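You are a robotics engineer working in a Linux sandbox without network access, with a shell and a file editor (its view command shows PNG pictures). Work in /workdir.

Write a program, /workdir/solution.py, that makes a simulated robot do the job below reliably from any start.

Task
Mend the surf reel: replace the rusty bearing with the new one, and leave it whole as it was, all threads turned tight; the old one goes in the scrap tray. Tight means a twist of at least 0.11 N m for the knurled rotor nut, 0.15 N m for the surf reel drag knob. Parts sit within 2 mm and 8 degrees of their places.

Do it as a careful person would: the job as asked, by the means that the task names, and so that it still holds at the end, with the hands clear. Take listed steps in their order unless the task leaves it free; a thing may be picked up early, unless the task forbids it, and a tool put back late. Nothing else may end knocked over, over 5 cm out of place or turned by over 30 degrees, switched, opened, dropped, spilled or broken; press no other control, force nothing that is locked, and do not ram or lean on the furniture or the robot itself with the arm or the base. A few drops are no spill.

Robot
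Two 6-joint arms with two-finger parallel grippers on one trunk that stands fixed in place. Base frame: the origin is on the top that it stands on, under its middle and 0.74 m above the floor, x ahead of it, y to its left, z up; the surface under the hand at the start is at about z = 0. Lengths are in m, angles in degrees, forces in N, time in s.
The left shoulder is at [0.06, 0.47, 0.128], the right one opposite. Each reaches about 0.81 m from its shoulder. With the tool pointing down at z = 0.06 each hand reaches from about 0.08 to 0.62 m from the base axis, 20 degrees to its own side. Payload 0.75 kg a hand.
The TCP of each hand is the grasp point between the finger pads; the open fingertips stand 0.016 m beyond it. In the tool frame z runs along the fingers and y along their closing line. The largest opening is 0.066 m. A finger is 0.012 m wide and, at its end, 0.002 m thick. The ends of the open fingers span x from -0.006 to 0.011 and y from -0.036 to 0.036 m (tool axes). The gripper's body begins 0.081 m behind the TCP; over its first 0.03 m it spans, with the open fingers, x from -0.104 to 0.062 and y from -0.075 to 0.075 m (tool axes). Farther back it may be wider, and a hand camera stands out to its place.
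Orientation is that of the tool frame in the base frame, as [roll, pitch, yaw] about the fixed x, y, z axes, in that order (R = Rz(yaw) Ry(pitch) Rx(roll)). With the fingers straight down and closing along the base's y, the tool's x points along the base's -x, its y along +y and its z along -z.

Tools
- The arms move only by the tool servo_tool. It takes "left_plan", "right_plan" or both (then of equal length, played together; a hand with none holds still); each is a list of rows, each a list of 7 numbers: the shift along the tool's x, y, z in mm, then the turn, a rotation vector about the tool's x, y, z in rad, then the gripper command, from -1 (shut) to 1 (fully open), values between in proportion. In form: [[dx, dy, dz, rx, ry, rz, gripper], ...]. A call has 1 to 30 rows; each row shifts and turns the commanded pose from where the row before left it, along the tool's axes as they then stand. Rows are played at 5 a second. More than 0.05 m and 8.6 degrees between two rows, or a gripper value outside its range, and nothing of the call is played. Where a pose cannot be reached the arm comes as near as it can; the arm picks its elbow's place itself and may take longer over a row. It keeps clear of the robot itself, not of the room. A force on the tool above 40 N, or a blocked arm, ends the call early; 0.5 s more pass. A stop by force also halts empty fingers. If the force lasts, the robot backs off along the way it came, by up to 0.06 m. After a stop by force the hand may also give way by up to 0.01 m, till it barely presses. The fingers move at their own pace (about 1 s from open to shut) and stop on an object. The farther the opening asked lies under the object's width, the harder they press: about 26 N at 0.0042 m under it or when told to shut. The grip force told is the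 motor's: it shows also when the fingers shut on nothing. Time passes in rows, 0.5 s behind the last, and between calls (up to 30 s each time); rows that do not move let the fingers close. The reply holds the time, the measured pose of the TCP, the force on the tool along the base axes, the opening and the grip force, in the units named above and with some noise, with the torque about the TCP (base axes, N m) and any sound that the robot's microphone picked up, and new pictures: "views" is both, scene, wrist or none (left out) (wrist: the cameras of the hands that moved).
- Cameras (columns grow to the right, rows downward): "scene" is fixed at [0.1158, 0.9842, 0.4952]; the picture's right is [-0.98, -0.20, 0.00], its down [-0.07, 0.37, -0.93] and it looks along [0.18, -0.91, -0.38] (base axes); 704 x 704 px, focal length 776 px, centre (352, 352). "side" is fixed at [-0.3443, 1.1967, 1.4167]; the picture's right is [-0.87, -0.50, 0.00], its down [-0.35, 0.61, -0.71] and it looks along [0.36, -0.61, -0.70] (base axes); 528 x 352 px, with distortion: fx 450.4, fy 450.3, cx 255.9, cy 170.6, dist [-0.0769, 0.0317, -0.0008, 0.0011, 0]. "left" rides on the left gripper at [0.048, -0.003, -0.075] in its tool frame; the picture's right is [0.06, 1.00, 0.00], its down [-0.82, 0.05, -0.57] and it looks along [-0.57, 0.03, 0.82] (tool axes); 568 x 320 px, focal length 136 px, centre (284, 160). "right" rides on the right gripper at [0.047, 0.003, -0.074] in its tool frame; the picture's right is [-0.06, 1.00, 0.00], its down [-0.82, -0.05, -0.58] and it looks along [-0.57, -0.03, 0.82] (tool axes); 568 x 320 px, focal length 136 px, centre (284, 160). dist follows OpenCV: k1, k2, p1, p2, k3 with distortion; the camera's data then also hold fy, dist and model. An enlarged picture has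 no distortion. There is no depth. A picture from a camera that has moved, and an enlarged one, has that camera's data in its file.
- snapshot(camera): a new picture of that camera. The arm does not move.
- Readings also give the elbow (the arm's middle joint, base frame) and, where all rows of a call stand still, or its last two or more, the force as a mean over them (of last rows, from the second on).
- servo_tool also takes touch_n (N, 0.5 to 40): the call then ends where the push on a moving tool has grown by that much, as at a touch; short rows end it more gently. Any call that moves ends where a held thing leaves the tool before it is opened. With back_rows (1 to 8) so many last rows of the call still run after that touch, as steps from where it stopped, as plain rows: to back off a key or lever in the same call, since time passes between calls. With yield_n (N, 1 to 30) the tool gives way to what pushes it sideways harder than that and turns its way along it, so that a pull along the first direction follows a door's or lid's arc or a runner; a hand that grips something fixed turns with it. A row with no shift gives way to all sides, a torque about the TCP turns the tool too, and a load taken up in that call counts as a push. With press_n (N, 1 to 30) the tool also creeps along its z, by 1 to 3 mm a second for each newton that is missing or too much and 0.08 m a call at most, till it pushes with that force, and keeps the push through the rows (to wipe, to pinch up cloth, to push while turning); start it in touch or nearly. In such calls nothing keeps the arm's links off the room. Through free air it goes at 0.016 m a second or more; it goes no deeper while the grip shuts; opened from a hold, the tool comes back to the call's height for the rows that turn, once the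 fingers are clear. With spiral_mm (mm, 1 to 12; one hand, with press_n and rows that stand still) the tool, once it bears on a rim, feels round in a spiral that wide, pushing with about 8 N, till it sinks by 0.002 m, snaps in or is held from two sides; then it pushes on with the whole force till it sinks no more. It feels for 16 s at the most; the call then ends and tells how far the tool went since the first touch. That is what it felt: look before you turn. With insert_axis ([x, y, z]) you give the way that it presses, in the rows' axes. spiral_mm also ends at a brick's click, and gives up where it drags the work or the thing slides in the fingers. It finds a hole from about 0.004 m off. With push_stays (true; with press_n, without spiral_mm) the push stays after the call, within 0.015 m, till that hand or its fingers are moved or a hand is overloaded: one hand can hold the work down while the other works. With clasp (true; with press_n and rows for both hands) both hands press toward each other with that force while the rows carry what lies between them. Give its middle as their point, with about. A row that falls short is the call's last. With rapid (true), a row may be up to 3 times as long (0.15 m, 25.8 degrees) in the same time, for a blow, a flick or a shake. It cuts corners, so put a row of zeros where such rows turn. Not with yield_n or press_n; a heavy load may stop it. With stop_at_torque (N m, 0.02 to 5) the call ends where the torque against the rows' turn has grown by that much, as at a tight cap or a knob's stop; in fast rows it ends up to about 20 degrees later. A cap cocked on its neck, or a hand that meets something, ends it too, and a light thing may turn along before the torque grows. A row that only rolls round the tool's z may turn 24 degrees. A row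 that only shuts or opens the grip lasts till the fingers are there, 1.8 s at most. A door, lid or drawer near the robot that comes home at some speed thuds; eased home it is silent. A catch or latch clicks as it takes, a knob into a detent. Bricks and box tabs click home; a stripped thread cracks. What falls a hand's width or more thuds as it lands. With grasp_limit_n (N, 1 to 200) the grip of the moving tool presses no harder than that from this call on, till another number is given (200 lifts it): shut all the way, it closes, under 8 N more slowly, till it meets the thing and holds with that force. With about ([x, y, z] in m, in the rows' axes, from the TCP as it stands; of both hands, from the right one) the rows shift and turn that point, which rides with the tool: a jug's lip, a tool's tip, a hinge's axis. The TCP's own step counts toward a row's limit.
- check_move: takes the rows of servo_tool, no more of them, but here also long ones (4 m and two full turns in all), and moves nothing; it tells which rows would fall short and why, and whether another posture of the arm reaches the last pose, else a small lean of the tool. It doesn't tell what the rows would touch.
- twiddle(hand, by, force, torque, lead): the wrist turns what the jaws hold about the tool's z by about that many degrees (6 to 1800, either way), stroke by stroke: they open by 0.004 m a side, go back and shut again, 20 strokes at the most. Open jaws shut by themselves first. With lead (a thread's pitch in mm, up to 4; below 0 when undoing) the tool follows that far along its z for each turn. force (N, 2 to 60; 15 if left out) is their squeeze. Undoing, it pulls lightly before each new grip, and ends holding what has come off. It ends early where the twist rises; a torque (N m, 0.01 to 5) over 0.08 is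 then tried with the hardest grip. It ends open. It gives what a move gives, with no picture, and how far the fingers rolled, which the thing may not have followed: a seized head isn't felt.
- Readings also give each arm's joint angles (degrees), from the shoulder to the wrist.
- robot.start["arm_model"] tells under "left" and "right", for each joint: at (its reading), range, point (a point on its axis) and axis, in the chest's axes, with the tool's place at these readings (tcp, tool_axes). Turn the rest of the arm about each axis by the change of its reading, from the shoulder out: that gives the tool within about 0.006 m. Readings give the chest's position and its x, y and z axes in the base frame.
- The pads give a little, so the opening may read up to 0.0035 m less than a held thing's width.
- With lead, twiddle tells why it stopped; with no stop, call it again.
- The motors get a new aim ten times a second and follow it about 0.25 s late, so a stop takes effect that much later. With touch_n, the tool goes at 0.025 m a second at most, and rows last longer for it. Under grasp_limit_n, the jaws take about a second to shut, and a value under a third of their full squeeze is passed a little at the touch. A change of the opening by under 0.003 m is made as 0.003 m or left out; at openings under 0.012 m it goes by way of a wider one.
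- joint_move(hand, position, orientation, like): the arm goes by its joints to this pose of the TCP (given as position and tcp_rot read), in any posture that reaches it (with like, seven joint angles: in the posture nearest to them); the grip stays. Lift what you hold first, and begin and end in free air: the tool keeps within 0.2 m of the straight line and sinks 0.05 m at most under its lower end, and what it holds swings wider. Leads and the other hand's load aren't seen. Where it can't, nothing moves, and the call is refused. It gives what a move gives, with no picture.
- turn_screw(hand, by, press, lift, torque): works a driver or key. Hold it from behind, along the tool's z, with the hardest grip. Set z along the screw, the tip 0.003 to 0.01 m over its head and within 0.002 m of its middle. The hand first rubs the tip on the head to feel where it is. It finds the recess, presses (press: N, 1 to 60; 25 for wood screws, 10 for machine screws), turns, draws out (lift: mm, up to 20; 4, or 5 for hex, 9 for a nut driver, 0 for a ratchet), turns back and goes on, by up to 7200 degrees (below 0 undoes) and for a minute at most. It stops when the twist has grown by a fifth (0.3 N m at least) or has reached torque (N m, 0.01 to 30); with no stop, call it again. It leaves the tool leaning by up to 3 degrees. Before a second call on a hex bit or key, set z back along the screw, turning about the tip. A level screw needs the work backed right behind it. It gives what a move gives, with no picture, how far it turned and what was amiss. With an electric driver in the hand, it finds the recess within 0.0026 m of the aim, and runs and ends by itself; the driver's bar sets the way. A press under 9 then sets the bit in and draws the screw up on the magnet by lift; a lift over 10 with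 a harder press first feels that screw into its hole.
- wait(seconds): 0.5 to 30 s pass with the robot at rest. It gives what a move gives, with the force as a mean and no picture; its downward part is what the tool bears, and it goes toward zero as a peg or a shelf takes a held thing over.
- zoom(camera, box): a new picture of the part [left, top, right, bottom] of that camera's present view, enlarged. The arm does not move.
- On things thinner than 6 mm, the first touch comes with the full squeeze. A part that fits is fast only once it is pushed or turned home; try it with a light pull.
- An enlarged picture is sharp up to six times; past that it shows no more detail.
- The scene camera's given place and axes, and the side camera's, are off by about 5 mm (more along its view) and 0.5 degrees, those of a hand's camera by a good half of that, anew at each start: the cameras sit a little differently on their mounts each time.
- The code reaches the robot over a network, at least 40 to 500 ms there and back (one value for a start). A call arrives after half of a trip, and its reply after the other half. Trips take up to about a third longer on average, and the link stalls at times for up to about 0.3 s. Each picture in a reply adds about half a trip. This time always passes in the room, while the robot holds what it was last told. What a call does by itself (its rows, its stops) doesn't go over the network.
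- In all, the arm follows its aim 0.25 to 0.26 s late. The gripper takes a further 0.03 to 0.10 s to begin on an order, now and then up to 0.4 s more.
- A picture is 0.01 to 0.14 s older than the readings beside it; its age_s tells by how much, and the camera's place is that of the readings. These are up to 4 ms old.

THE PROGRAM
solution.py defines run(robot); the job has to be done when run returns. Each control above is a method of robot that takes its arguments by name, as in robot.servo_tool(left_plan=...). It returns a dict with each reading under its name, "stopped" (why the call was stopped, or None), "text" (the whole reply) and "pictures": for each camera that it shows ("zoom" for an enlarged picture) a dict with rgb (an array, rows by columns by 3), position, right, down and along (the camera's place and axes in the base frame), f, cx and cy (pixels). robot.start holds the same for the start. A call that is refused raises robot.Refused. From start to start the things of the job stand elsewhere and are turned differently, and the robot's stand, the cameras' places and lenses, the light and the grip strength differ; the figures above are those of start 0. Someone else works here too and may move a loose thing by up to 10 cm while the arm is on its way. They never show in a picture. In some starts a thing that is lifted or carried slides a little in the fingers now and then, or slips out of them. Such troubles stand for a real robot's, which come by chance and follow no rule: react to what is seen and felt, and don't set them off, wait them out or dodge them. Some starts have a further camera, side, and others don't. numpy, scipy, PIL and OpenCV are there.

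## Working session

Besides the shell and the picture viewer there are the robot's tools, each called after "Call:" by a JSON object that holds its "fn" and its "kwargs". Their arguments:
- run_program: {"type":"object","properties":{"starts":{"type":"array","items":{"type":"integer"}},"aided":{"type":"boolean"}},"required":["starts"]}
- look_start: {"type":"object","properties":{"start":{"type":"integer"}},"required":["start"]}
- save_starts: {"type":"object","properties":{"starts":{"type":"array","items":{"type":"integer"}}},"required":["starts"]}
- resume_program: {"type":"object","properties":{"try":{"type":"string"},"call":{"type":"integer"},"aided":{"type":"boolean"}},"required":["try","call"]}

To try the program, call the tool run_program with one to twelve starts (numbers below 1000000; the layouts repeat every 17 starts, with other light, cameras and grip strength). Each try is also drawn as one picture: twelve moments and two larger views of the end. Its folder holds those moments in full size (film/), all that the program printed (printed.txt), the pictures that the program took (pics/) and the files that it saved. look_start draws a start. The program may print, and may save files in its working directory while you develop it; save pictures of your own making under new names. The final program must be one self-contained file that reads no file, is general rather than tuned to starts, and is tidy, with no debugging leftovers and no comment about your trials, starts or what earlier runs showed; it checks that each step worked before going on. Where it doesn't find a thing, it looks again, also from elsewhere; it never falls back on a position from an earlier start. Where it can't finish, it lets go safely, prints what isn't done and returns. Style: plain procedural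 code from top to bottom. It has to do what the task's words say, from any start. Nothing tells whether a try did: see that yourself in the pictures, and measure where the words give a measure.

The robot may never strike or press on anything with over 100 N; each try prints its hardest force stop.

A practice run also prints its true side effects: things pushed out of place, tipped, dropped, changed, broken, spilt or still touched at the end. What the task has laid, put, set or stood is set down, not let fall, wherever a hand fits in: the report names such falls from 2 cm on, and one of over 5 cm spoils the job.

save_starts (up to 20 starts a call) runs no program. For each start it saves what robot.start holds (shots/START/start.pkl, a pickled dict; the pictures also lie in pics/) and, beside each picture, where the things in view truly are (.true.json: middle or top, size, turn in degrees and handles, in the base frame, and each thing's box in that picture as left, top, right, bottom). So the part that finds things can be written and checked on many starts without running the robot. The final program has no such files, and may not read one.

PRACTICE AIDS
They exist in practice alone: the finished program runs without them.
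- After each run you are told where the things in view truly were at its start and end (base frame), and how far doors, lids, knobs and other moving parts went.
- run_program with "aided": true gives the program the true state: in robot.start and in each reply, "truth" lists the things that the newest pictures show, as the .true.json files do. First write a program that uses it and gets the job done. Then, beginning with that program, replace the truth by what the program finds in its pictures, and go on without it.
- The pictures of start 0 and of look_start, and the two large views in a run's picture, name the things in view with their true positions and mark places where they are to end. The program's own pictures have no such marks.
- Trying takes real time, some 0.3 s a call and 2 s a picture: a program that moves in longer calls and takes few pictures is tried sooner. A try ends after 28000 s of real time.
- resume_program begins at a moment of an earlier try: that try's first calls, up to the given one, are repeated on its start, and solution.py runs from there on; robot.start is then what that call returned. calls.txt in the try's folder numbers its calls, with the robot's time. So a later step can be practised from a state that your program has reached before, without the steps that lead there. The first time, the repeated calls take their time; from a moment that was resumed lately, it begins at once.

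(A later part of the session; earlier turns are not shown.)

```bash
cd /workdir && wc -l src/* && cat mk.sh && cat src/a_base.py && cat src/f_plan.py
```

```text
    79 src/a_base.py
   266 src/b_arm.py
   161 src/c_see.py
   109 src/d_stand.py
    96 src/dev.py
   188 src/e_parts.py
   117 src/e_topple.py
   357 src/f_plan.py
   258 src/g_look.py
   594 src/h_work.py
  2225 total
#!/bin/bash
# usage: mk.sh main.py
cd /workdir; cat src/a_base.py src/dev.py src/[b-y]_*.py $1 > solution.py; python3 -m py_compile solution.py
"""Replace the rusty bearing of the surf reel and put the reel together again."""
import itertools
from types import SimpleNamespace

import cv2
import numpy as np
from scipy.spatial.transform import Rotation

MM = 0.001
UP = np.array([0.0, 0.0, 1.0])


class GiveUp(Exception):
    """The job cannot be finished."""


class Setback(Exception):
    """A step went wrong and may be tried again."""


# ---------------------------------------------------------------- geometry

def frame(position=(0, 0, 0), rotation=np.eye(3)):
    pose = np.eye(4)
    pose[:3, :3], pose[:3, 3] = rotation, position
    return pose


def turned(vector):
    return cv2.Rodrigues(np.array(vector, float))[0]


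def turn_of(rotation):
    return Rotation.from_matrix(rotation).as_rotvec()


def carry(pose, points):
    return np.asarray(points, float) @ pose[:3, :3].T + pose[:3, 3]


def inverse(pose):
    return frame(-pose[:3, :3].T @ pose[:3, 3], pose[:3, :3].T)


def shifted(pose, shift):
    return frame(pose[:3, 3] + shift, pose[:3, :3])


def nudged(pose, step):
    """The pose shifted by step[:3] and turned about its own origin by step[3:]."""
    return frame(pose[:3, 3] + step[:3], turned(step[3:]) @ pose[:3, :3])


def gap(start, goal):
    return np.r_[goal[:3, 3] - start[:3, 3], turn_of(goal[:3, :3] @ start[:3, :3].T)]


def yawed(degrees):
    return turned(np.radians(degrees) * UP)


def downward(yaw):
    """Fingers straight down, the hand's camera looking along the heading yaw."""
    return yawed(yaw) @ np.diag([-1.0, 1.0, -1.0])


def heading(vector):
    return np.degrees(np.arctan2(vector[1], vector[0]))


def wrapped(degrees, period=360):
    return (degrees + period / 2) % period - period / 2


def circle(count):
    angles = np.linspace(0, 2 * np.pi, count, endpoint=False)
    return np.c_[np.cos(angles), np.sin(angles), np.zeros(count)]


# ---------------------------------------------------------------- room to move

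LOW, TRAVEL, HIGH = 0.095, 0.245, 0.34    # TCP heights: at work on the table, and for going across
TALL, SLANT = 0.27, [0.5, 0, 0]           # big unknown things are taken to be as high as the leaflet and to lean back as it does
SIDE = 0.56                               # the robot's own half width
CELL = 0.01
MAP = np.stack(np.meshgrid(np.arange(-0.1, 0.8, CELL), np.arange(-0.8, 0.8, CELL), [0.0], indexing='ij'), -1)[:, :, 0]
TRAY_HALF, TRAY_FLOOR = (55 * MM, 42.5 * MM), 4 * MM
PAD_MIDDLE = 3.4 * MM
LEANS, SWINGS = (-15, 15, -30, 30, -42), (48, 42, 36, 25, 12, 0, -15, -30)
PUSH_WIDTH, PUSH_GAP = 10 * MM, 9 * MM
STAND_BARS = np.array([    # from x, y to x, y, radius, top and underside: body, shaft, stem, post, axle, crank and its grip
    [0, 0, 0, 0, 25, 90, 0], [0, 0, 0, 0, 6, 168, 0], [15, 0, 108, 0, 12, 112, 0], [122, 0, 122, 0, 20, 140, 0],
    [0, 30, 0, -42, 9, 73, 54], [0, -42, -46, -55, 7, 93, 56], [-47, -58, -49, -90, 14, 106, 74]]) * MM
BACK_OFF = frame([0, 0, -0.06])    # the tool comes to the table and leaves it along its own axis


def block(pose, half=(0, 0), radius=0.0, top=0.0, underside=0.0):
    """An obstacle: a box with rounded corners."""
    return SimpleNamespace(pose=pose, into=inverse(pose), half=half, radius=radius, top=top, underside=underside or -1)


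def distance_to(obstacle, points):
    """The level distance from the obstacle's side, 0 or less over it."""
    return np.linalg.norm(np.maximum(np.abs(carry(obstacle.into, points)[..., :2]) - obstacle.half, 0), axis=-1) - obstacle.radius


def corners_of(obstacle, margin):
    ring = circle(12)
    ring = carry(obstacle.pose, np.sign(ring.round(6)) * [*obstacle.half, 0] + (obstacle.radius + margin) * ring) * [1, 1, 0]
    return np.r_[ring + max(obstacle.underside, 0) * UP, ring + obstacle.top * UP]


def plate_block(job):
    return block(job.stand @ frame([*PLATE.mean(0), 0]), np.ptp(PLATE, axis=0) / 2, 0, PLATE_TOP + 2 * MM)


def part_blocks(job, but):
    return [block(frame(part.place), (0, 0), part.radius, part.place[2] + (2 * part.radius if part.lie else part.height),
                  part.place[2] if part.state == 'reel' else 0)
            for part in vars(job.parts).values() if part is not but and part.state in ('reel', 'table')]


def fixtures(job):
    """The robot's trunk and shoulders, the reel's stand and body, and the walls."""
    blocks = [block(frame(), radius=0.055, top=0.075), block(frame(), radius=0.025, top=1)]
    blocks += [block(frame(hand.pivots[1] * [1, 1, 0]), radius=0.105, top=0.06) for hand in (job.left, job.right)]
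    for x0, y0, x1, y1, *sizes in STAND_BARS:
        bar = frame([(x0 + x1) / 2, (y0 + y1) / 2, 0], yawed(heading([x1 - x0, y1 - y0])))
        blocks.append(block(job.stand @ bar, (np.hypot(x1 - x0, y1 - y0) / 2, 0), *sizes))
    return blocks + [block(frame([0.35, side + 0.1 * np.sign(side), 0]), (0.5, 0.1), top=1) for side in job.sides]


def tray_walls(job):
    return [block(job.tray @ frame(side * np.r_[np.eye(2)[k] * TRAY_HALF, 0]), np.eye(2)[1 - k] * TRAY_HALF, 2 * MM, 24 * MM)
            for k in (0, 1) for side in (-1, 1) if job.tray is not None]


def obstacles(job, but=None):
    return [plate_block(job)] + fixtures(job) + tray_walls(job) + part_blocks(job, but)


def in_tray(job, points):
    return distance_to(block(job.tray, TRAY_HALF), points) <= 0 if job.tray is not None else np.zeros(points.shape[:-1], bool)


def on_map(layer, points):
    cells = np.clip(np.round((points[..., :2] - MAP[0, 0, :2]) / CELL).astype(int), 0, np.array(layer.shape) - 1)
    return layer[cells[..., 0], cells[..., 1]]


def distances(cells):
    return cv2.distanceTransform((~cells).astype(np.uint8), cv2.DIST_L2, 5) * CELL - CELL / 2


def bare_cells(view):
    """The cells of the map where the picture shows the table, above the fingers."""
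    pixels = project(view, MAP)
    return tinted(colours(view, pixels), 'wood') & (pixels[..., 1] < project(view, carry(view.tool, [8 * MM, 0, TIP]))[1] - 4)


def draw_map(job):
    """Big patches that are neither table nor something known count as tall, and the table's ends as walls."""
    job.sides = [min(MAP[job.bare, 1].min(initial=0) + 0.02, -SIDE), max(MAP[job.bare, 1].max(initial=0) - 0.02, SIDE)]
    known = np.min([distance_to(obstacle, MAP) for obstacle in obstacles(job)], 0) < 0.025
    unknown = ~job.bare & ~known & ~in_tray(job, MAP) & (MAP[..., 0] > 0.08)
    tall = cv2.morphologyEx(unknown.astype(np.uint8), cv2.MORPH_OPEN, np.ones((5, 5))) > 0
    job.to_tall, job.to_clutter = distances(tall), distances(~job.bare)
    cv2.imwrite('map.png', cv2.resize(np.dstack([known, job.bare, tall]).astype(np.uint8)[::-1, ::-1] * 200, None, fx=5, fy=5, interpolation=0))  # DEV


def lattice(*ranges):
    ticks = [np.linspace(low, high, int((high - low) / 14) + 2) for low, high in ranges]
    return np.stack(np.meshgrid(*ticks), -1).reshape(-1, 3) * MM


BODY = np.vstack([lattice((-35, 35), (-76, 76), (-108, -78)), lattice((-106, -25), (-26, 26), (-138, -82)),
                  lattice((35, 64), (-12, 12), (-92, -64)), lattice((-35, 35), (-35, 35), (-230, -120))])


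def finger_points(width):
    corners = [([x0, side * (width / MM / 2 + y0), 16], [x1, side * (width / MM / 2 + y1), -40])
               for side in (-1, 1) for x0, x1 in ((-1.5, -22), (3.4, 3), (8.3, 28)) for y0, y1 in ((0, 0), (2, 28))]
    return np.vstack([np.linspace(tip, root, 7) * MM for tip, root in corners])


def gripper_points(width):
    """Points all over the hand, in the tool's frame: rail, housing, camera, wrist and fingers."""
    return np.r_[BODY, finger_points(width)]


def clearance(job, points, but, rising=False):
    """How far sets of points keep from everything known, where they are or on their way straight up."""
    heights = points[..., 2]
    least = np.maximum(on_map(job.to_tall, points - heights[..., None] * SLANT), heights - TALL)
    on_plate = but.state == 'table' and distance_to(plate_block(job), but.place) < -but.radius / 2
    for obstacle in obstacles(job, but)[int(on_plate):]:
        beyond = heights - obstacle.top if rising else np.maximum(heights - obstacle.top, obstacle.underside - heights)
        least = np.minimum(least, np.maximum(distance_to(obstacle, points), beyond))
    return least.min(-1)


def hover(part, pose):
    """Where the tool waits before it goes down to the pose."""
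    return shifted(pose @ frame([0, 0, -15 * MM]), (part.height - part.hold + (20 if part.lie else 10) * MM) * UP)


def room_for(job, hand, part, pose, pushing=False):
    """The clearance of hand and forearm at the pose and on the way to it; -1 if the arm can't take it."""
    joints = posture_for(hand, pose) if stretch(hand, pose) < REACH - 4 * MM and at_ease(hand, pose) else None
    if joints is None or (np.abs(joints - hand.limits.mean(1)) > np.ptp(hand.limits, axis=1) / 2 - np.radians(6)).any():
        return -1
    pivots = forward(hand, joints)[2]
    forearm = (np.linspace(pivots[2], pivots[4], 20)[:, None] + 0.025 * circle(6) - 0.03 * UP).reshape(-1, 3)
    points = gripper_points(PUSH_WIDTH if pushing else part.opening)
    stops = pose, pose @ BACK_OFF if pushing else hover(part, pose)
    entries = [within_reach(hand, stop @ BACK_OFF) for stop in stops]
    return min(clearance(job, np.vstack([forearm] + [carry(stop, points) for stop in stops]), part),
               clearance(job, np.vstack([carry(entry, points) for entry in entries]), part, rising=True))


def best_pose(job, hand, part, choices, least):
    """Of the choices (pose, yaw, lean, ...), one not yet tried that has room enough and is near the way the hand works."""
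    choices = [choice for choice in choices if at_ease(hand, choice[0])
               and all(np.linalg.norm(gap(pose, choice[0]) * [1, 1, 1, 0.1, 0.1, 0.1]) > 0.04 for pose in part.tried)]
    if not choices:
        return None
    points = gripper_points(part.opening)
    rooms = clearance(job, np.array([carry(choice[0], points) for choice in choices]), part)
    costs = np.array([abs(lean) * MM + abs(wrapped(yaw - working_yaw(job, hand))) / 30 * MM for _, yaw, lean, *_ in choices])
    for index in np.argsort(costs - np.minimum(rooms, 20 * MM)):
        if rooms[index] >= least and room_for(job, hand, part, choices[index][0]) >= least:
            return choices[index]
    return None


def working_yaw(job, hand):
    """The tool's yaw at the reel: across the stand, looking away from the hand's own side."""
    return heading(job.stand[:3, 0]) + (90 if hand.name == 'right' else -90)


def leaning(yaw, lean):
    return downward(yaw) @ pitched(lean)


def waist_grip(part, place, tilt, rotation):
    """The tool across the diameter of a part that has this tilt."""
    return frame(place + waist_height(part, tilt) * UP, rotation) @ frame([-PAD_MIDDLE, 0, 6 * MM - TIP])


def off_the_table(pose):
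    return carry(pose, BODY)[:, 2].min() > 8 * MM


def righting(part, lean, sense):
    """How far a toppled part can be turned toward upright by leaning the hand against the sense, and the tool's pose then."""
    for turn in range(min(part.lie.tilt, 92), -1, -3):
        pose = waist_grip(part, np.zeros(3), part.lie.tilt - turn, leaning(0, lean - sense * turn))
        if off_the_table(pose) and abs(lean - sense * turn) <= 62:
            break
    return turn, pose


def toppled_grip(part, place, lean, sense, spin):
    """The hand leans in the plane of the part's axis, facing its top or its foot by the sense, and is then spun about that axis."""
    axis = lying_pose(part, place, part.lie.tilt, part.lie.way)[:3, 2]
    return waist_grip(part, place, part.lie.tilt, turned(np.radians(spin) * axis) @ leaning(part.lie.way + 90 * (1 - sense), lean))


def plan_righting(job, hand, part, least, enough):
    """A grip on the toppled part that lets the hand turn it as far as possible, and enough."""
    swings = [(righting(part, sense * swing, sense)[0], sense * swing, sense) for swing in SWINGS for sense in (1, -1)]
    for turn, lean, sense in sorted(swings, key=lambda swing: (-swing[0], abs(swing[1]))):
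        choices = []
        for spin in range(0, 360, 10):
            pose = toppled_grip(part, np.zeros(3), lean, sense, spin)
            tips = carry(pose, [[PAD_MIDDLE, side * part.opening / 2, TIP] for side in (-1, 1)])
            if pose[2, 2] < -0.55 and off_the_table(pose) and np.ptp(tips[:, 2]) <= max(2 * tips[:, 2].mean() - 2 * MM, 0.1 * MM):
                choices.append((shifted(pose, part.place), heading(pose[:3, 1]) - 90, np.degrees(np.arcsin(pose[2, 1])), spin))
        plan = turn >= min(enough, part.lie.tilt) and best_pose(job, hand, part, choices, least)
        if plan:
            return SimpleNamespace(hand=hand, pose=lambda: toppled_grip(part, part.place, lean, sense, plan[3]), leaning=True,
                                   release=righting(part, lean, sense)[1], push=None)
    return None


def plan_rotor_grip(job, hand, part, least, swing):
    """A grip on the toppled rotor's bail, or on the head of an arm if the bail is down; the tool is swung toward the rotor's top."""
    spin, angle = yawed(part.rests[part.lie.tilt]), part.lie.tilt - swing
    if bail_down(part):
        holds = itertools.product((ARM_HEAD, ARM_HEAD * [1, -1, 1]), (0, 180), [0])
    else:
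        holds = itertools.product([BAIL_TOP], (90, -90), (0, 15, -15, 30, -30))
    end = resting(part, pitched(max(angle - 55, 0) if angle <= 90 else 93) @ spin)

    def pose(grip):
        return lying_pose(part, part.place, part.lie.tilt, part.lie.way) @ grip

    choices = []
    for point, yaw, lean in holds:
        grip = frame(point, spin.T @ pitched(-angle) @ leaning(yaw, lean)) @ frame([-PAD_MIDDLE, 0, 7 * MM - TIP])
        if off_the_table(pose(grip)) and off_the_table(end @ grip):
            choices.append((pose(grip), heading(pose(grip)[:3, 1]) - 90, lean, grip))
    plan = best_pose(job, hand, part, choices, least)
    return plan and SimpleNamespace(hand=hand, pose=lambda: pose(plan[3]), leaning=True, release=end @ plan[3], push=None)


def grip_pose(part, place, yaw, lean=0):
    tips = place + (part.hold + 4.9 * MM * abs(np.sin(np.radians(lean)))) * UP
    return frame(tips, leaning(yaw, lean)) @ frame([-(PAD_MIDDLE if lean else part.ahead), 0, -TIP])


def fitting_yaw(part, yaw):
    return yaw if part.yaw is None else yaw + wrapped(part.yaw - yaw, 180)


def plan_grip(job, hand, part, place, leans, least=6 * MM):
    """A grip on the upright part; its pose follows the part's place and yaw."""
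    yaws = range(0, 360, 15) if part.yaw is None or place is not part.place else (part.yaw, part.yaw + 180)
    plan = best_pose(job, hand, part, [(grip_pose(part, place, yaw, lean), yaw, lean) for yaw in yaws for lean in leans], least)
    return plan and SimpleNamespace(hand=hand, pose=lambda: grip_pose(part, part.place, fitting_yaw(part, plan[1]), plan[2]),
                                    leaning=bool(plan[2]), release=None, push=None)


def plan_push(job, hands, part, way, length, height, rim, least):
    """A push along the heading way with the fingertips at the height, on a rim that far from the part's place."""
    direction, points, top = yawed(way)[:, 0], gripper_points(PUSH_WIDTH), top_of(part)
    push, poses = (length + PUSH_GAP) * direction, []
    for lean in np.radians([0, 15, 30, 42]):
        for turn, axis in itertools.product((0, 180, 90, -90, 45, -45, 135, -135), circle(12 if lean else 1)):
            pose = frame(height * UP, turned(lean * axis) @ downward(way + turn)) @ frame([-PAD_MIDDLE, 0, -TIP])
            placed = carry(pose, points)
            if off_the_table(pose):
                poses.append(shifted(pose, -(rim + PUSH_GAP + (placed[placed[:, 2] < top + 8 * MM] @ direction).max()) * direction))
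    for share, some in ((0, points[::7]), (1, points[::7]), (0.25, points), (0.5, points), (0.75, points), (1, points)):
        if poses:
            rooms = clearance(job, np.array([carry(pose, some) for pose in poses]) + part.place + share * push, part)
            poses = list(itertools.compress(poses, rooms >= least))
    for pose, hand in itertools.product(poses, hands):
        if at_ease(hand, shifted(pose, part.place + push)) and room_for(job, hand, part, shifted(pose, part.place), True) >= least:
            return SimpleNamespace(hand=hand, pose=lambda: shifted(pose, part.place), push=push)
    return None


def free_run(job, part, shift):
    """Whether the part can slide by the shift without coming up against anything."""
    path = np.linspace(part.place, part.place + shift, 10)
    gaps = [distance_to(obstacle, path) for obstacle in obstacles(job, part) if obstacle.underside < top_of(part) + part.place[2]]
    return all(gap.min() >= min(gap[0] - 2 * MM, part.radius - 1 * MM, 45 * MM) for gap in gaps + [on_map(job.to_tall, path)])


def plan_sweep(job, hands, part):
    """A push that takes the part to where the hands have more room."""
    shifts = np.r_[0.09 * circle(16), 0.045 * circle(16), np.zeros((1, 3))]
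    ends = part.place + shifts
    room = np.min([distance_to(obstacle, ends) for obstacle in obstacles(job, part) if obstacle.top > 0.02] + [on_map(job.to_tall, ends)], 0)
    reach = np.min([np.abs(np.linalg.norm((ends - hand.pivots[1])[:, :2], axis=1) - 0.38) for hand in hands], 0)
    costs = 2 * np.maximum(reach - 0.14, 0) + 2 * np.maximum(0.12 - ends[:, 0], 0) - np.minimum(room, 0.14)
    for index in np.argsort(costs):
        plan = costs[index] < costs[-1] - 10 * MM and free_run(job, part, shifts[index]) and plan_push(
            job, hands, part, heading(shifts[index]), np.linalg.norm(shifts[index]), min(0.4 * top_of(part), 12 * MM), part.radius, 3 * MM)
        if plan:
            return plan
    return None


def plan_release(job, hand, part, place, leans=(0,), least=12 * MM):
    return best_pose(job, hand, part, [(frame(place, leaning(yaw, lean)) @ inverse(hand.hold), yaw, lean)
                                       for yaw in range(0, 360, 15) for lean in leans], least)


def bare_spots(job, part, limits, margin=20 * MM):
    """Places with room for the part within the limits (hand, reach), the handiest first."""
    spots = MAP.reshape(-1, 3)
    space = np.minimum(job.to_clutter.ravel() + 5 * MM, np.min([distance_to(obstacle, spots) for obstacle in obstacles(job, part)], 0))
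    for other in part_blocks(job, part):
        space = np.minimum(space, distance_to(other, spots) - 15 * MM * (other.top < 0.08))
    fit, costs = (space > part.radius + margin) & (spots[:, 0] > 0.105), np.linalg.norm(spots - job.axis, axis=1)
    posts = np.min([distance_to(obstacle, spots) for obstacle in obstacles(job, part) if obstacle.top > 0.07], 0)
    elbow_room = 0.19 if part.lie else 0.13 if part.yaw is not None else 0
    costs += 4 * np.maximum(elbow_room - np.minimum(posts, job.to_tall.ravel()), 0)
    for hand, limit in limits:
        reach = np.linalg.norm((spots - hand.pivots[1])[:, :2], axis=1)
        fit &= (reach > 0.22) & (reach < limit)
        costs += 2 * np.maximum(reach - 0.45, 0) + np.maximum(0.14 - spots[:, 0], 0)
    kept_clear = [other.place for other in vars(job.parts).values() if other.state == 'table' and other.stray and other is not part]
    if part.lie and part is job.parts.rotor:    # the thin bail is not felt, so the rotor may still lie there
        kept_clear.append(part.place)
    if limits[0][0] is limits[1][0] and job.handover is not None:
        kept_clear.append(job.handover)
    for place in kept_clear:
        costs += 5 * np.maximum(0.13 + part.radius - np.linalg.norm(spots - place, axis=1), 0)
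    return spots[fit][np.argsort(costs[fit])][:500]


def handover_spot(job):
    """A place where either hand can take a bearing upright once the reel is stripped, or None."""
    hands, part = (job.left, job.right), job.parts.new
    job = SimpleNamespace(**{**vars(job), 'parts': SimpleNamespace(new=part)})
    return next((spot for spot in bare_spots(job, part, [(hand, 0.585) for hand in hands])
                 if all(plan_grip(job, hand, part, spot, (0,), 14 * MM) for hand in hands)), None)


def free_spot(job, hand, part, taker):
    """A place where the hand can set the part down and the taker can take it, and the hand's pose there; or None."""
    ways = [(0.585, (0,), 20 * MM), (0.68, LEANS[:4], 20 * MM), (0.585, (0,), 8 * MM)]
    for limit, leans, margin in ways if part is job.parts.old else ways[::2]:
        for spot in bare_spots(job, part, [(hand, 0.72 if part.leaning else 0.585), (taker, 0.5 if part.lie else limit)], margin):
            plan = plan_release(job, hand, part, spot, least=min(margin, 12 * MM))
            if plan and (part.lie or plan_grip(job, taker, part, spot, leans, min(margin, 12 * MM))):
                return spot, plan[0]
    return None


def withdraw(hand, height):
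    """Take the tool up to the height, a low one first along its own axis."""
    start = tool_pose(hand)
    if start[2, 3] < LOW:
        start = start @ BACK_OFF
        move(hand, start, 0.015, 0)
    if start[2, 3] < height - 0.01:
        move(hand, shifted(start, (height - start[2, 3]) * UP), 0.025, 0)


def travel(job, hand, goal):
    """Go up, across and down to the goal."""
    start = tool_pose(hand)
    way = gap(start, within_reach(hand, goal))
    if np.linalg.norm(way[:2]) > 8 * MM or np.linalg.norm(way[3:]) > np.radians(10):
        height = HIGH if on_map(job.to_tall, np.linspace(start[:3, 3], goal[:3, 3], 30)).min() < 0.13 else TRAVEL
        entry = goal @ BACK_OFF if goal[2, 3] < LOW else goal
        withdraw(hand, height)
        if entry[2, 3] < height - 0.01:
            move(hand, shifted(entry, (height - entry[2, 3]) * UP))
        if goal[2, 3] < LOW:
            move(hand, entry, 0.025)
    move(hand, goal, 0.02)
```

```bash
cd /workdir && cat src/h_work.py
```

```text
# ---------------------------------------------------------------- handling

WRIST_END = 165    # degrees
FLAT = 12 * MM     # parts lower than this are taken with the fingertips on the table


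def shut(hand, part, place):
    """Grip the part that stands at the place."""
    set_width(hand, 0)
    show('shut on ' + part.name, hand)  # DEV
    width = part.width if not part.lie else HEAD_GIRTH if bail_down(part) else part.girth
    if abs(hand.width - width) > (3.5 if part.lie else 2) * MM:
        set_width(hand, part.opening)
        raise Setback('the fingers did not close on the ' + part.name)
    hand.load, hand.span, part.handled = part, hand.width, True
    hand.hold = inverse(tool_pose(hand)) @ frame(place, downward(tool_yaw(hand)))


def let_go(hand):
    part, hand.load = hand.load, None
    set_width(hand, part.opening)


def rise(hand, height, stride=8 * MM):
    pose = tool_pose(hand)
    if height > pose[2, 3]:
        move(hand, shifted(pose, (height - pose[2, 3]) * UP), stride)


def foot_of(hand):
    return carry(tool_pose(hand), hand.hold[:3, 3])


def both_hands(job, first):
    return first, job.left if first is job.right else job.right


def plan_pick(job, part, taker, least=6 * MM):
    """The most useful way in which one of the hands can take the part from the table, or None."""
    hands = both_hands(job, taker)
    if part.lie and part is job.parts.rotor:
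        plans = (plan_rotor_grip(job, hand, part, least, swing) for swing in (38, 48, 27, 15, 3, -12, -27) for hand in hands)
    elif part.lie:
        plans = (plan_righting(job, hand, part, least, enough) for enough in (60, 0) for hand in hands)
    else:
        plans = (plan_grip(job, hand, part, part.place, leans, least) for leans in ((0,), LEANS) for hand in hands)
    plan = next(filter(None, plans), None)
    if not plan and part is job.parts.knob and not part.lie:    # by its rim instead of its wing
        part.lie = SimpleNamespace(tilt=0, way=0)
        plan = plan_pick(job, part, taker, least)
        part.lie = plan and part.lie
    return plan


def neighbours(job, part, place):
    """The other loose parts near the place that a hand can take, the nearest first."""
    near = [other for other in vars(job.parts).values() if other is not part and other.state == 'table'
            and not in_tray(job, other.place) and np.linalg.norm(other.place - place) < 0.12 + other.radius]
    return sorted((other for other in near if plan_pick(job, other, job.worker)), key=lambda other: np.linalg.norm(other.place - place))


def in_the_way(job, part, taker):
    """The neighbours that have to go if the part is to be taken, the telling one first; none if moving them is no help."""
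    near = neighbours(job, part, part.place)
    for count in range(1, len(near) + 1):
        for gone in near[:count]:
            gone.state = 'gone'
        plan = plan_pick(job, part, taker)
        for gone in near[:count]:
            gone.state = 'table'
        if plan:
            return near[count - 1::-1]
    return []


def shift_aside(job, part):
    pick_up(job, part, job.worker)
    put_aside(job, part, job.worker)


def way_to_pick(job, part, taker):
    """A plan for taking the part, with neighbours moved away if need be; failing that, one for pushing it into the open."""
    for _ in range(4):
        plan = plan_pick(job, part, taker)
        near = [] if plan else in_the_way(job, part, taker)
        if not near:
            plan = (plan or plan_pick(job, part, taker, 3 * MM) or plan_sweep(job, both_hands(job, taker), part)
                    or plan_pick(job, part, taker, 0))
            if plan:
                return plan
            near = [] if part.tried else neighbours(job, part, part.place)
        if not near:
            break
        part.stray = True
        persist(job, shift_aside, near[0])
    part.state, part.tried = 'lost', []
    raise Setback('the hands have no room for the ' + part.name)


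def push_along(job, part, plan):
    """Push the part with the nearly shut fingers, and see where it has got to."""
    hand = plan.hand
    log('SWEEP', part.name, hand.name, part.place, plan.push, round(heading(plan.pose()[:3, 1]) - 90), np.degrees(plan.pose()[:2, 2]).round(), part.lie)  # DEV
    set_width(hand, PUSH_WIDTH)
    part.state, part.handled, start = 'lost', True, plan.pose()
    travel(job, hand, start @ BACK_OFF)
    settle(hand, start @ BACK_OFF, 2 * MM, 3 * MM, 1.2)
    slide(hand, shifted(start, -4 * MM * UP) if top_of(part) < FLAT else start, 4 * MM, 6, 7 * MM)
    relax(hand)
    if tool_pose(hand)[2, 3] < start[2, 3] + 8 * MM:
        slide(hand, shifted(tool_pose(hand), plan.push), 5 * MM, 9, 10 * MM)
        relax(hand)
        move(hand, shifted(start, 2 * MM * UP), 0.015)
        part.place = part.place + plan.push / 2
    withdraw(hand, TRAVEL)
    find_on_table(job, part)


def hover_over(job, part, taker):
    """Bring a hand over the part, see it from there and give the plan for taking it."""
    for _ in range(7):
        plan = way_to_pick(job, part, taker)
        hand, pose = plan.hand, plan.pose()
        employ(job, hand)
        if plan.push is not None:
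            push_along(job, part, plan)
            continue
        least = min(room_for(job, hand, part, pose), 6 * MM) - 3 * MM
        log('PICK', part.name, hand.name, part.place, round(heading(pose[:3, 1]) - 90), np.degrees(pose[:2, 2]).round(), room_for(job, hand, part, pose), part.lie)  # DEV
        set_width(hand, part.opening)
        travel(job, hand, hover(part, pose))
        settle(hand, hover(part, pose), 2 * MM, 3 * MM, 1.2)
        if not any(inspect(job, hand, part, grid_round(part.place, radius * MM, 1.5 * MM, np.array([-4, 0, 4]) * MM)) for radius in (15, 30)):
            part.state, part.tried = 'lost', part.tried + [pose]
            raise Setback('the %s is not where it was' % part.name)
        change, pose = gap(pose, plan.pose()), plan.pose()
        if np.linalg.norm(change[3:]) < np.radians(20) and room_for(job, hand, part, pose) >= least:
            settle(hand, hover(part, pose), 1.2 * MM, 4 * MM, 1.2)
            return plan
    raise Setback('no grip on the %s is found' % part.name)


def pick_up(job, part, taker):
    """Take a part from the table; a toppled one so that it is more upright when it is put down."""
    plan = hover_over(job, part, taker)
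    hand, pose = plan.hand, plan.pose()
    part.state, part.tried = 'lost', part.tried + [pose]    # till it is in the hand
    flat = part.height < FLAT and not part.lie
    near = shifted(pose, (4.5 if flat else 5 if part.lie else 0) * MM * UP)
    move(hand, near, 6 * MM)
    settle(hand, near, 0.6 * MM, 1.2 * MM, 1)
    if flat or part.lie:
        slide(hand, shifted(pose, -(9 if flat else 1) * MM * UP))
        relax(hand)
    if flat:
        part.place = np.r_[part.place[:2], carry(tool_pose(hand), [[-1.5 * MM, 0, TOUCH], [8.3 * MM, 0, TOUCH]])[:, 2].min()]
    shut(hand, part, part.place)
    if part.lie:
        hand.hold, part.yaw = inverse(plan.release) @ frame(np.zeros(3), downward(0)), None
    part.state, part.leaning, part.tried = 'held', plan.leaning, []
    part.facing = None if part.yaw is None else part.yaw - tool_yaw(hand)
    rise(hand, tool_pose(hand)[2, 3] + 10 * MM, 5 * MM)


def set_down(job, part, spot, pose):
    """Lower the held part till it stands, let go and see that it stays."""
    hand, above = job.active, shifted(pose, 22 * MM * UP)
    log('SET DOWN', part.name, hand.name, spot)  # DEV
    travel(job, hand, above)
    settle(hand, above, 2 * MM, 3 * MM, 1)
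    for _ in range(3):
        touched = not slide(hand, shifted(pose, -14 * MM * UP), 2 * MM)
        relax(hand)
        if foot_of(hand)[2] < spot[2] + 13 * MM:
            break
    if not (touched or part.lie) or foot_of(hand)[2] > spot[2] + 13 * MM:
        job.bare &= np.linalg.norm(MAP - spot, axis=-1) > part.radius
        job.to_clutter = distances(~job.bare)
        raise Setback('the %s did not come to stand on the table' % part.name)
    toppled = bool(part.lie)
    part.state, part.place, part.stray, part.lie = 'table', np.r_[foot_of(hand)[:2], spot[2]], False, None
    part.yaw = None if part.yaw is None else tool_yaw(hand) + part.facing
    let_go(hand)
    move(hand, tool_pose(hand) @ frame([0, 0, -0.075]) if toppled else hover(part, tool_pose(hand)), 7 * MM)
    if toppled or not inspect(job, hand, part, grid_round(part.place, 12 * MM, 1.5 * MM, np.array([-4, 0, 4]) * MM)):
        part.state = 'lost'
        find_on_table(job, part)


def put_aside(job, part, taker):
    """Set the held part down where the taker can get it; failing that, anywhere, and clear a place between the hands."""
    hand = job.active
    taker = hand if part.lie else taker
    found = free_spot(job, hand, part, taker)
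    if found:
        set_down(job, part, *found)
    elif hand is taker:
        raise GiveUp('there is no room on the table for the ' + part.name)
    else:
        put_aside(job, part, hand)
        near = neighbours(job, part, job.axis if job.handover is None else job.handover)
        if not near:
            raise GiveUp('the hands have no place to hand over the ' + part.name)
        persist(job, shift_aside, near[0])


def take_upright(job, part, taker):
    """Get the part into the taker's hand, handing it over by way of the table if need be."""
    for _ in range(6):
        if part.state == 'table':
            pick_up(job, part, taker)
        if job.active is taker and not part.leaning:
            return
        put_aside(job, part, taker)
    raise Setback('the %s cannot be taken upright' % part.name)


# ---------------------------------------------------------------- work at the shaft

def thread_foot(part):
    return part.seat + np.clip(part.thread - part.wound, 0, part.thread) / 360 * part.pitch


def grip_on_shaft(job, part):
    """Look at the part on the shaft and take hold of it."""
    hand = job.worker
    employ(job, hand)
    set_width(hand, part.opening)
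    if not look_at_shaft(job, part):
        part.state = 'lost'
        raise Setback('the %s is not on the shaft' % part.name)
    if part.first_height is None:
        part.first_height = part.place[2]
        if part not in (job.parts.washer, job.parts.spool):
            job.axis_marks.append(part.place * [1, 1, 0])
            job.axis = np.mean(job.axis_marks, 0)
        if part is job.parts.old:
            job.parts.new.first_height = part.first_height
    height = part.place[2] - part.first_height + part.seat
    part.place = job.axis + (thread_foot(part) if abs(height - thread_foot(part)) < 3 * MM else height) * UP
    pose = grip_pose(part, part.place, fitting_yaw(part, working_yaw(job, hand)))
    move(hand, shifted(pose, (min(LOOKOUT, pose[2, 3] + part.height + 4 * MM - part.hold) - pose[2, 3]) * UP), 10 * MM)
    settle(hand, shifted(pose, (tool_pose(hand)[2, 3] - pose[2, 3]) * UP), 1 * MM, 3 * MM, 1)
    move(hand, shifted(pose, 1 * MM * UP), 5 * MM)
    settle(hand, pose, 0.6 * MM, 0.8 * MM, tries=6)
    shut(hand, part, part.place)
    part.facing = None if part.yaw is None else part.yaw - tool_yaw(hand)


def turn_part(hand, part, degrees, **options):
    """Turn the held part along its thread; False if the twist ended it early."""
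    before, start = thread_foot(part), wrist_angle(hand)
    part.wound += degrees
    sink, part.wound = before - thread_foot(part), part.wound - degrees
    whole = roll(hand, degrees, sink, **options)
    part.wound += wrist_angle(hand) - start
    return whole


def grip_anew(job, part, sense):
    """Open, wind the wrist back against the sense of the turning, and shut again."""
    hand, period = job.worker, 10 if part.yaw is None else 180
    let_go(hand)
    back = (WRIST_END + 2 + sense * wrist_angle(hand)) // period * period
    if back > 0:
        roll(hand, -sense * back)
    part.place = job.axis + thread_foot(part) * UP
    settle(hand, grip_pose(part, part.place, tool_yaw(hand)), 1.2 * MM, 1.5 * MM, 1.2, 10)
    shut(hand, part, part.place)


def comes_free(hand):
    """A light pull tells whether the part is off its thread."""
    before, sent, way = tool_pose(hand), hand.sent, hand.way
    slide(hand, shifted(before, 12 * MM * UP), 2 * MM, 7, 7 * MM)
    show('tug %.1f' % ((tool_pose(hand)[2, 3] - before[2, 3]) / MM), hand)  # DEV
    if tool_pose(hand)[2, 3] - before[2, 3] > 3.5 * MM:
        return True
    hand.way = way
    command(hand, [sent])
    return False


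def unscrew(job, part):
    hand = job.worker
    while not (part.wound < 0 and comes_free(hand)):
        if part.wound < -1100:
            part.wound = 0
            raise Setback('the %s does not come off its thread' % part.name)
        if wrist_angle(hand) < 60 - WRIST_END:
            grip_anew(job, part, -1)
        turn_part(hand, part, -WRIST_END - wrist_angle(hand))
        show('unscrew %.0f' % part.wound, hand)  # DEV
    part.wound = 0


def lift_off(job, part):
    """Take the part off the shaft."""
    hand = job.worker
    grip_on_shaft(job, part)
    if part.thread:
        unscrew(job, part)
    if part in (job.parts.old, job.parts.new):
        clear = shifted(tool_pose(hand), max(part.gate + 5 * MM - foot_of(hand)[2], 4 * MM) * UP)
        if not slide(hand, clear, 2.5 * MM, 15, 15 * MM, wiggle=23):
            raise Setback('the %s is stuck' % part.name)
    for _ in range(3):
        rise(hand, tool_pose(hand)[2, 3] + SHAFT_TOP + 12 * MM - foot_of(hand)[2], 5 * MM)
        if foot_of(hand)[2] > SHAFT_TOP + 5 * MM:
            part.state, part.leaning, part.misfit = 'held', False, False
            return
    raise Setback('the %s does not come off the shaft' % part.name)


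def measure_hold(hand, part):
    """See how the part sits in the fingers."""
    view = look(hand, around(part, foot_of(hand), 8 * MM) if part.radius < 0.04 else foot_of(hand) + part.face[1] * UP + 0.032 * circle(8))
    if part.width < part.radius:    # the fingers hide all but the near rim, which tells little of its height
        seen = measure(view, part, foot_of(hand) + np.outer(np.arange(-8, 8, 0.5) * MM, view.tool[:3, 0]), 1 * MM, None, 0.14)
    else:
        places = grid_round(foot_of(hand), 6 * MM, 1 * MM, np.arange(-6, 5, 2) * MM)
        seen = measure(view, part, places, 2 * MM, view.tool[:3, 1], 0.3)
    if seen is None or abs(seen.tilt) > 4.5:
        raise Setback('the %s sits askew in the fingers' % part.name)
    foot = carry(inverse(view.tool), seen.place)
    log('hold', part.name, (foot / MM).round(1), 'expected', (hand.hold[:3, 3] / MM).round(1), 'tilt', round(seen.tilt, 1))  # DEV
    if abs(foot[0] - part.ahead) > 4 * MM:
        raise Setback('the %s has slid in the fingers' % part.name)
    hand.hold = frame(foot)


def goes_on(job, part):
    """Whether the part that has been lowered on what it fits on has gone over it; a thread is started."""
    hand = job.worker
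    depth = part.gate - foot_of(hand)[2]
    log('gate', part.name, (foot_of(hand) - job.axis) / MM)  # DEV
    if part.thread and depth > (-1.5 if part is job.parts.knob else 2) * MM:
        relax(hand)
        part.state, part.wound = 'reel', 0
        turn_part(hand, part, min(120, WRIST_END - wrist_angle(hand)), stop_at_torque=0.2)
        if depth < 2 * MM and comes_free(hand):
            part.state = 'held'
        return part.state == 'reel'
    if part is job.parts.new and -1 * MM < depth < 2 * MM:
        slide(hand, shifted(tool_pose(hand), -7 * MM * UP), 1.5 * MM, 8, wiggle=23)
    return foot_of(hand)[2] < part.gate - 2 * MM


def thread_on(job, part):
    """Put the held part over the shaft and lower it as far as it goes without screwing."""
    hand = job.worker
    yaw = job.bail - part.facing if part is job.parts.rotor else working_yaw(job, hand)

    def over_axis(height, offset=0.0):
        return frame(job.axis + offset + height * UP, downward(yaw)) @ frame(-hand.hold[:3, 3])

    travel(job, hand, over_axis(SHAFT_TOP + 15 * MM))
    measure_hold(hand, part)
    settle(hand, over_axis(SHAFT_TOP + 7 * MM), 0.8 * MM)
    if part.gate < SHAFT_TOP and not slide(hand, over_axis(part.gate + 5 * MM), 4 * MM, 7, 6 * MM):
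        raise Setback('the %s does not go over the shaft' % part.name)
    for offset in np.r_[np.zeros((2, 3)), 1 * MM * circle(4), 1.8 * MM * circle(6)]:
        above = over_axis(part.gate + 3.5 * MM, offset)
        if settle(hand, above, 0.35 * MM, 2 * MM, tries=10) or settle(hand, above, 0.7 * MM, 2 * MM, 1.2):
            log('above', part.name, offset / MM, (foot_of(hand) - job.axis) / MM)  # DEV
            dip(hand, foot_of(hand)[2] - part.gate + 6 * MM)
            if goes_on(job, part):
                break
            relax(hand)
        rise(hand, over_axis(part.gate + 6 * MM)[2, 3], 3 * MM)
        move(hand, over_axis(part.gate + 6 * MM, offset), 3 * MM)
        measure_hold(hand, part)
    else:
        raise Setback('the %s does not go on' % part.name)
    part.state = 'reel'
    if not part.thread:
        down = shifted(tool_pose(hand), (part.seat - 6 * MM - foot_of(hand)[2]) * UP)
        if part is job.parts.new:
            slide(hand, down, 2.5 * MM, 8, 6 * MM, wiggle=23)
        else:
            slide(hand, down, 2.5 * MM, 6)
        part.place = foot_of(hand)
        relax(hand)
        let_go(hand)
    log('down', part.name, (foot_of(hand) - job.axis) / MM)  # DEV


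def press_home(job, part):
    """Press the bearing down on its seat with both fingertips."""
    hand = job.worker
    rise(hand, part.place[2] + part.height + TIP + 10 * MM)
    set_width(hand, 17 * MM)

    def tips_at(height):
        return frame(job.axis + height * UP, downward(working_yaw(job, hand))) @ frame([-PAD_MIDDLE, 0, -TIP])

    travel(job, hand, tips_at(part.place[2] + part.height + 6 * MM))
    settle(hand, tips_at(part.place[2] + part.height + 5 * MM), 0.6 * MM)
    slide(hand, tips_at(part.seat + part.height - 12 * MM), 2 * MM, 14, 9 * MM)
    part.place = job.axis + (tool_pose(hand)[2, 3] - TOUCH - part.height) * UP
    log('pressed', part.place / MM)  # DEV
    relax(hand)
    rise(hand, LOOKOUT)
    set_width(hand, part.opening)


def twist_felt(hand, rests):
    """The twist about the shaft: just after a turn, or the mean of what stays over some rests."""
    twists = [] if rests else [hand.reply[hand.name + '_ft_torque'][2]]
    for _ in range(rests):
        play(hand, still(hand))
        twists.append(hand.reply[hand.name + '_ft_torque'][2])
    log('      twists', twists)  # DEV
    return np.mean(twists)


def screw_on(job, part):
    """Run the part down its thread, then tighten it step by step, feeling the twist beyond the wrist's own drag."""
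    hand, drags, strained, wary = job.worker, [0.04], 0, 0
    if hand.load is None:
        grip_on_shaft(job, part)
    else:
        grip_anew(job, part, 1)
    while part.wound < part.thread + 720:
        if wrist_angle(hand) > WRIST_END - 15:
            grip_anew(job, part, 1)
        stroke = min(WRIST_END - wrist_angle(hand), part.thread - 150 - part.wound)
        if wary <= 0 and stroke > 15:
            if turn_part(hand, part, stroke, stop_at_torque=0.16):
                drags.append(twist_felt(hand, 2))
                show('screw %.0f' % part.wound, hand)  # DEV
                continue
            wary = 20
        step = 3.5 if wary > 0 else 12
        turn_part(hand, part, step)
        twist, wary = twist_felt(hand, 0) - np.median(drags), wary - step
        if twist > 0.06:
            twist = twist_felt(hand, 3) - np.median(drags)
        log('   tighten %.0f: %.3f' % (part.wound, twist), 'drag %.3f' % np.median(drags), 'z %.1f' % (tool_pose(hand)[2, 3] / MM))  # DEV
        if twist > 0.05:
            strained, wary = strained + step, 16
        if twist > part.tight * (1.4 if strained < 100 else 1.15):
            let_go(hand)
            return
    part.misfit = True
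    raise Setback('the %s does not get tight' % part.name)


def check_seated(job, part):
    if not look_at_shaft(job, part):
        part.state = 'lost'
        raise Setback('the %s is not on the shaft' % part.name)
    part.misfit = abs(part.place[2] - part.first_height) > (3 if part.radius < 25 * MM else 2) * MM
    log('SEATED', part.name, (part.place - job.axis) / MM, part.first_height / MM, part.yaw, part.wound)  # DEV
    if part.misfit:
        raise Setback('the %s does not sit as it did' % part.name)


# ---------------------------------------------------------------- the job

def take_off(job, part):
    if part.state == 'reel':
        lift_off(job, part)
    if part.state == 'held':
        put_aside(job, part, job.worker)


def scrap(job, part):
    """Take the part off the reel and lay it in the scrap tray."""
    if part.state == 'reel':
        lift_off(job, part)
    for _ in range(4):
        nearer = min((job.right, job.left), key=lambda hand: np.linalg.norm(job.tray[:3, 3] - hand.pivots[1]))
        if part.state == 'table' and in_tray(job, part.place):
            if part.laid or not plan_pick(job, part, nearer):
                return
            part.laid = True    # what has fallen in gets one try at being laid down properly
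        if part.state == 'table':
            pick_up(job, part, nearer)
        hand = job.active
        plan = plan_release(job, hand, part, job.tray[:3, 3] + TRAY_FLOOR * UP, (0, -15, 15), 6 * MM)
        if plan:
            job.tray = search(job, job.tray[:3, 3], tray_in, 'scrap tray')
            plan = plan_release(job, hand, part, job.tray[:3, 3] + TRAY_FLOOR * UP, (0, -15, 15), 6 * MM)
        if plan:
            set_down(job, part, job.tray[:3, 3] + TRAY_FLOOR * UP, plan[0])
            part.laid = True
            job.tray = search(job, job.tray[:3, 3], tray_in, 'scrap tray')
        else:
            put_aside(job, part, nearer)
    raise Setback('the %s is not in the tray' % part.name)


def fetch(job, part):
    """Take a part that has fallen beside the reel away from it, while the reel is stripped."""
    if part.state == 'table' and part.stray and np.linalg.norm((part.place - job.axis)[:2]) < 0.08 + part.radius:
        shift_aside(job, part)


def put_on(job, part):
    if part.state == 'reel' and part.misfit:
        take_off(job, part)
    if part.state != 'reel':
        take_upright(job, part, job.worker)
        thread_on(job, part)
    if part.thread:
        screw_on(job, part)
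    if part is job.parts.new:
        press_home(job, part)
    rise(job.worker, LOOKOUT)
    check_seated(job, part)


def note_bail(job, part):
    """See how the rotor stands before the nut can take it round."""
    if not look_at_shaft(job, part):
        raise Setback('the bail is not to be seen')
    job.bail = part.yaw


def square_up(job, part):
    """Turn the rotor so that its bail stands as it did."""
    for _ in range(4):
        check_seated(job, part)
        if abs(wrapped(part.yaw - job.bail)) < 3.5:
            return
        grip_on_shaft(job, part)
        roll(job.worker, wrapped(part.yaw - job.bail))
        relax(job.worker)
        let_go(job.worker)
        rise(job.worker, LOOKOUT)
    raise Setback('the bail does not stand as it did')


def clear_hand(job):
    """After a setback: leave on the reel what is on the reel, set down what is held, and lift the hand."""
    hand, part = job.active, job.active.load
    if part and not holding(hand):
        part.state, part.place = 'lost', foot_of(hand)
    if part and part.state != 'held':
        hand.load = None
        relax(hand)
        set_width(hand, part.opening)
    withdraw(hand, TRAVEL)
    if hand.load:
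        put_aside(job, part, job.worker)


def persist(job, step, *part):
    for attempt in range(8):
        try:
            if attempt:
                clear_hand(job)
            if part and part[0].state == 'lost':
                whereabouts(job, *part)
            return step(job, *part)
        except Setback as setback:
            print('Trying again:', setback)
        except GiveUp:
            if step is take_off and part[0].state == 'lost':    # it may show once the reel is stripped
                return
            raise
    raise GiveUp('it went wrong too often')


def run(robot):
    dev_start(robot)  # DEV
    job = new_job(robot)
    parts = job.parts
    steps = ([('find the reel', find_reel), ('look round', survey)]
             + [('take off the ' + part.name, take_off, part) for part in (parts.knob, parts.spool, parts.washer)]
             + [('look at the bail', note_bail, parts.rotor)]
             + [('take off the ' + part.name, take_off, part) for part in (parts.nut, parts.rotor)]
             + [('scrap the rusty bearing', scrap, parts.old)]
             + [('have the %s at hand' % part.name, fetch, part) for part in (parts.knob, parts.spool, parts.washer, parts.nut)]
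             + [('put on the ' + part.name, put_on, part) for part in (parts.new, parts.rotor, parts.nut)]
             + [('square up the rotor', square_up, parts.rotor)]
             + [('put on the ' + part.name, put_on, part) for part in (parts.washer, parts.spool, parts.knob)])
    try:
        while steps:
            dev_step(job, steps[0][0])  # DEV
            persist(job, *steps[0][1:])
            steps.pop(0)
        print('The reel is mended.')
    except GiveUp as reason:
        print('Giving up: %s. Not done: %s.' % (reason, ', '.join(step[0] for step in steps)))
    dev_step(job, 'end')  # DEV
    for _ in range(3):
        try:
            clear_hand(job)
            park(job, job.active)
            return
        except (Setback, GiveUp) as reason:
            print('While clearing the hand:', reason)
```

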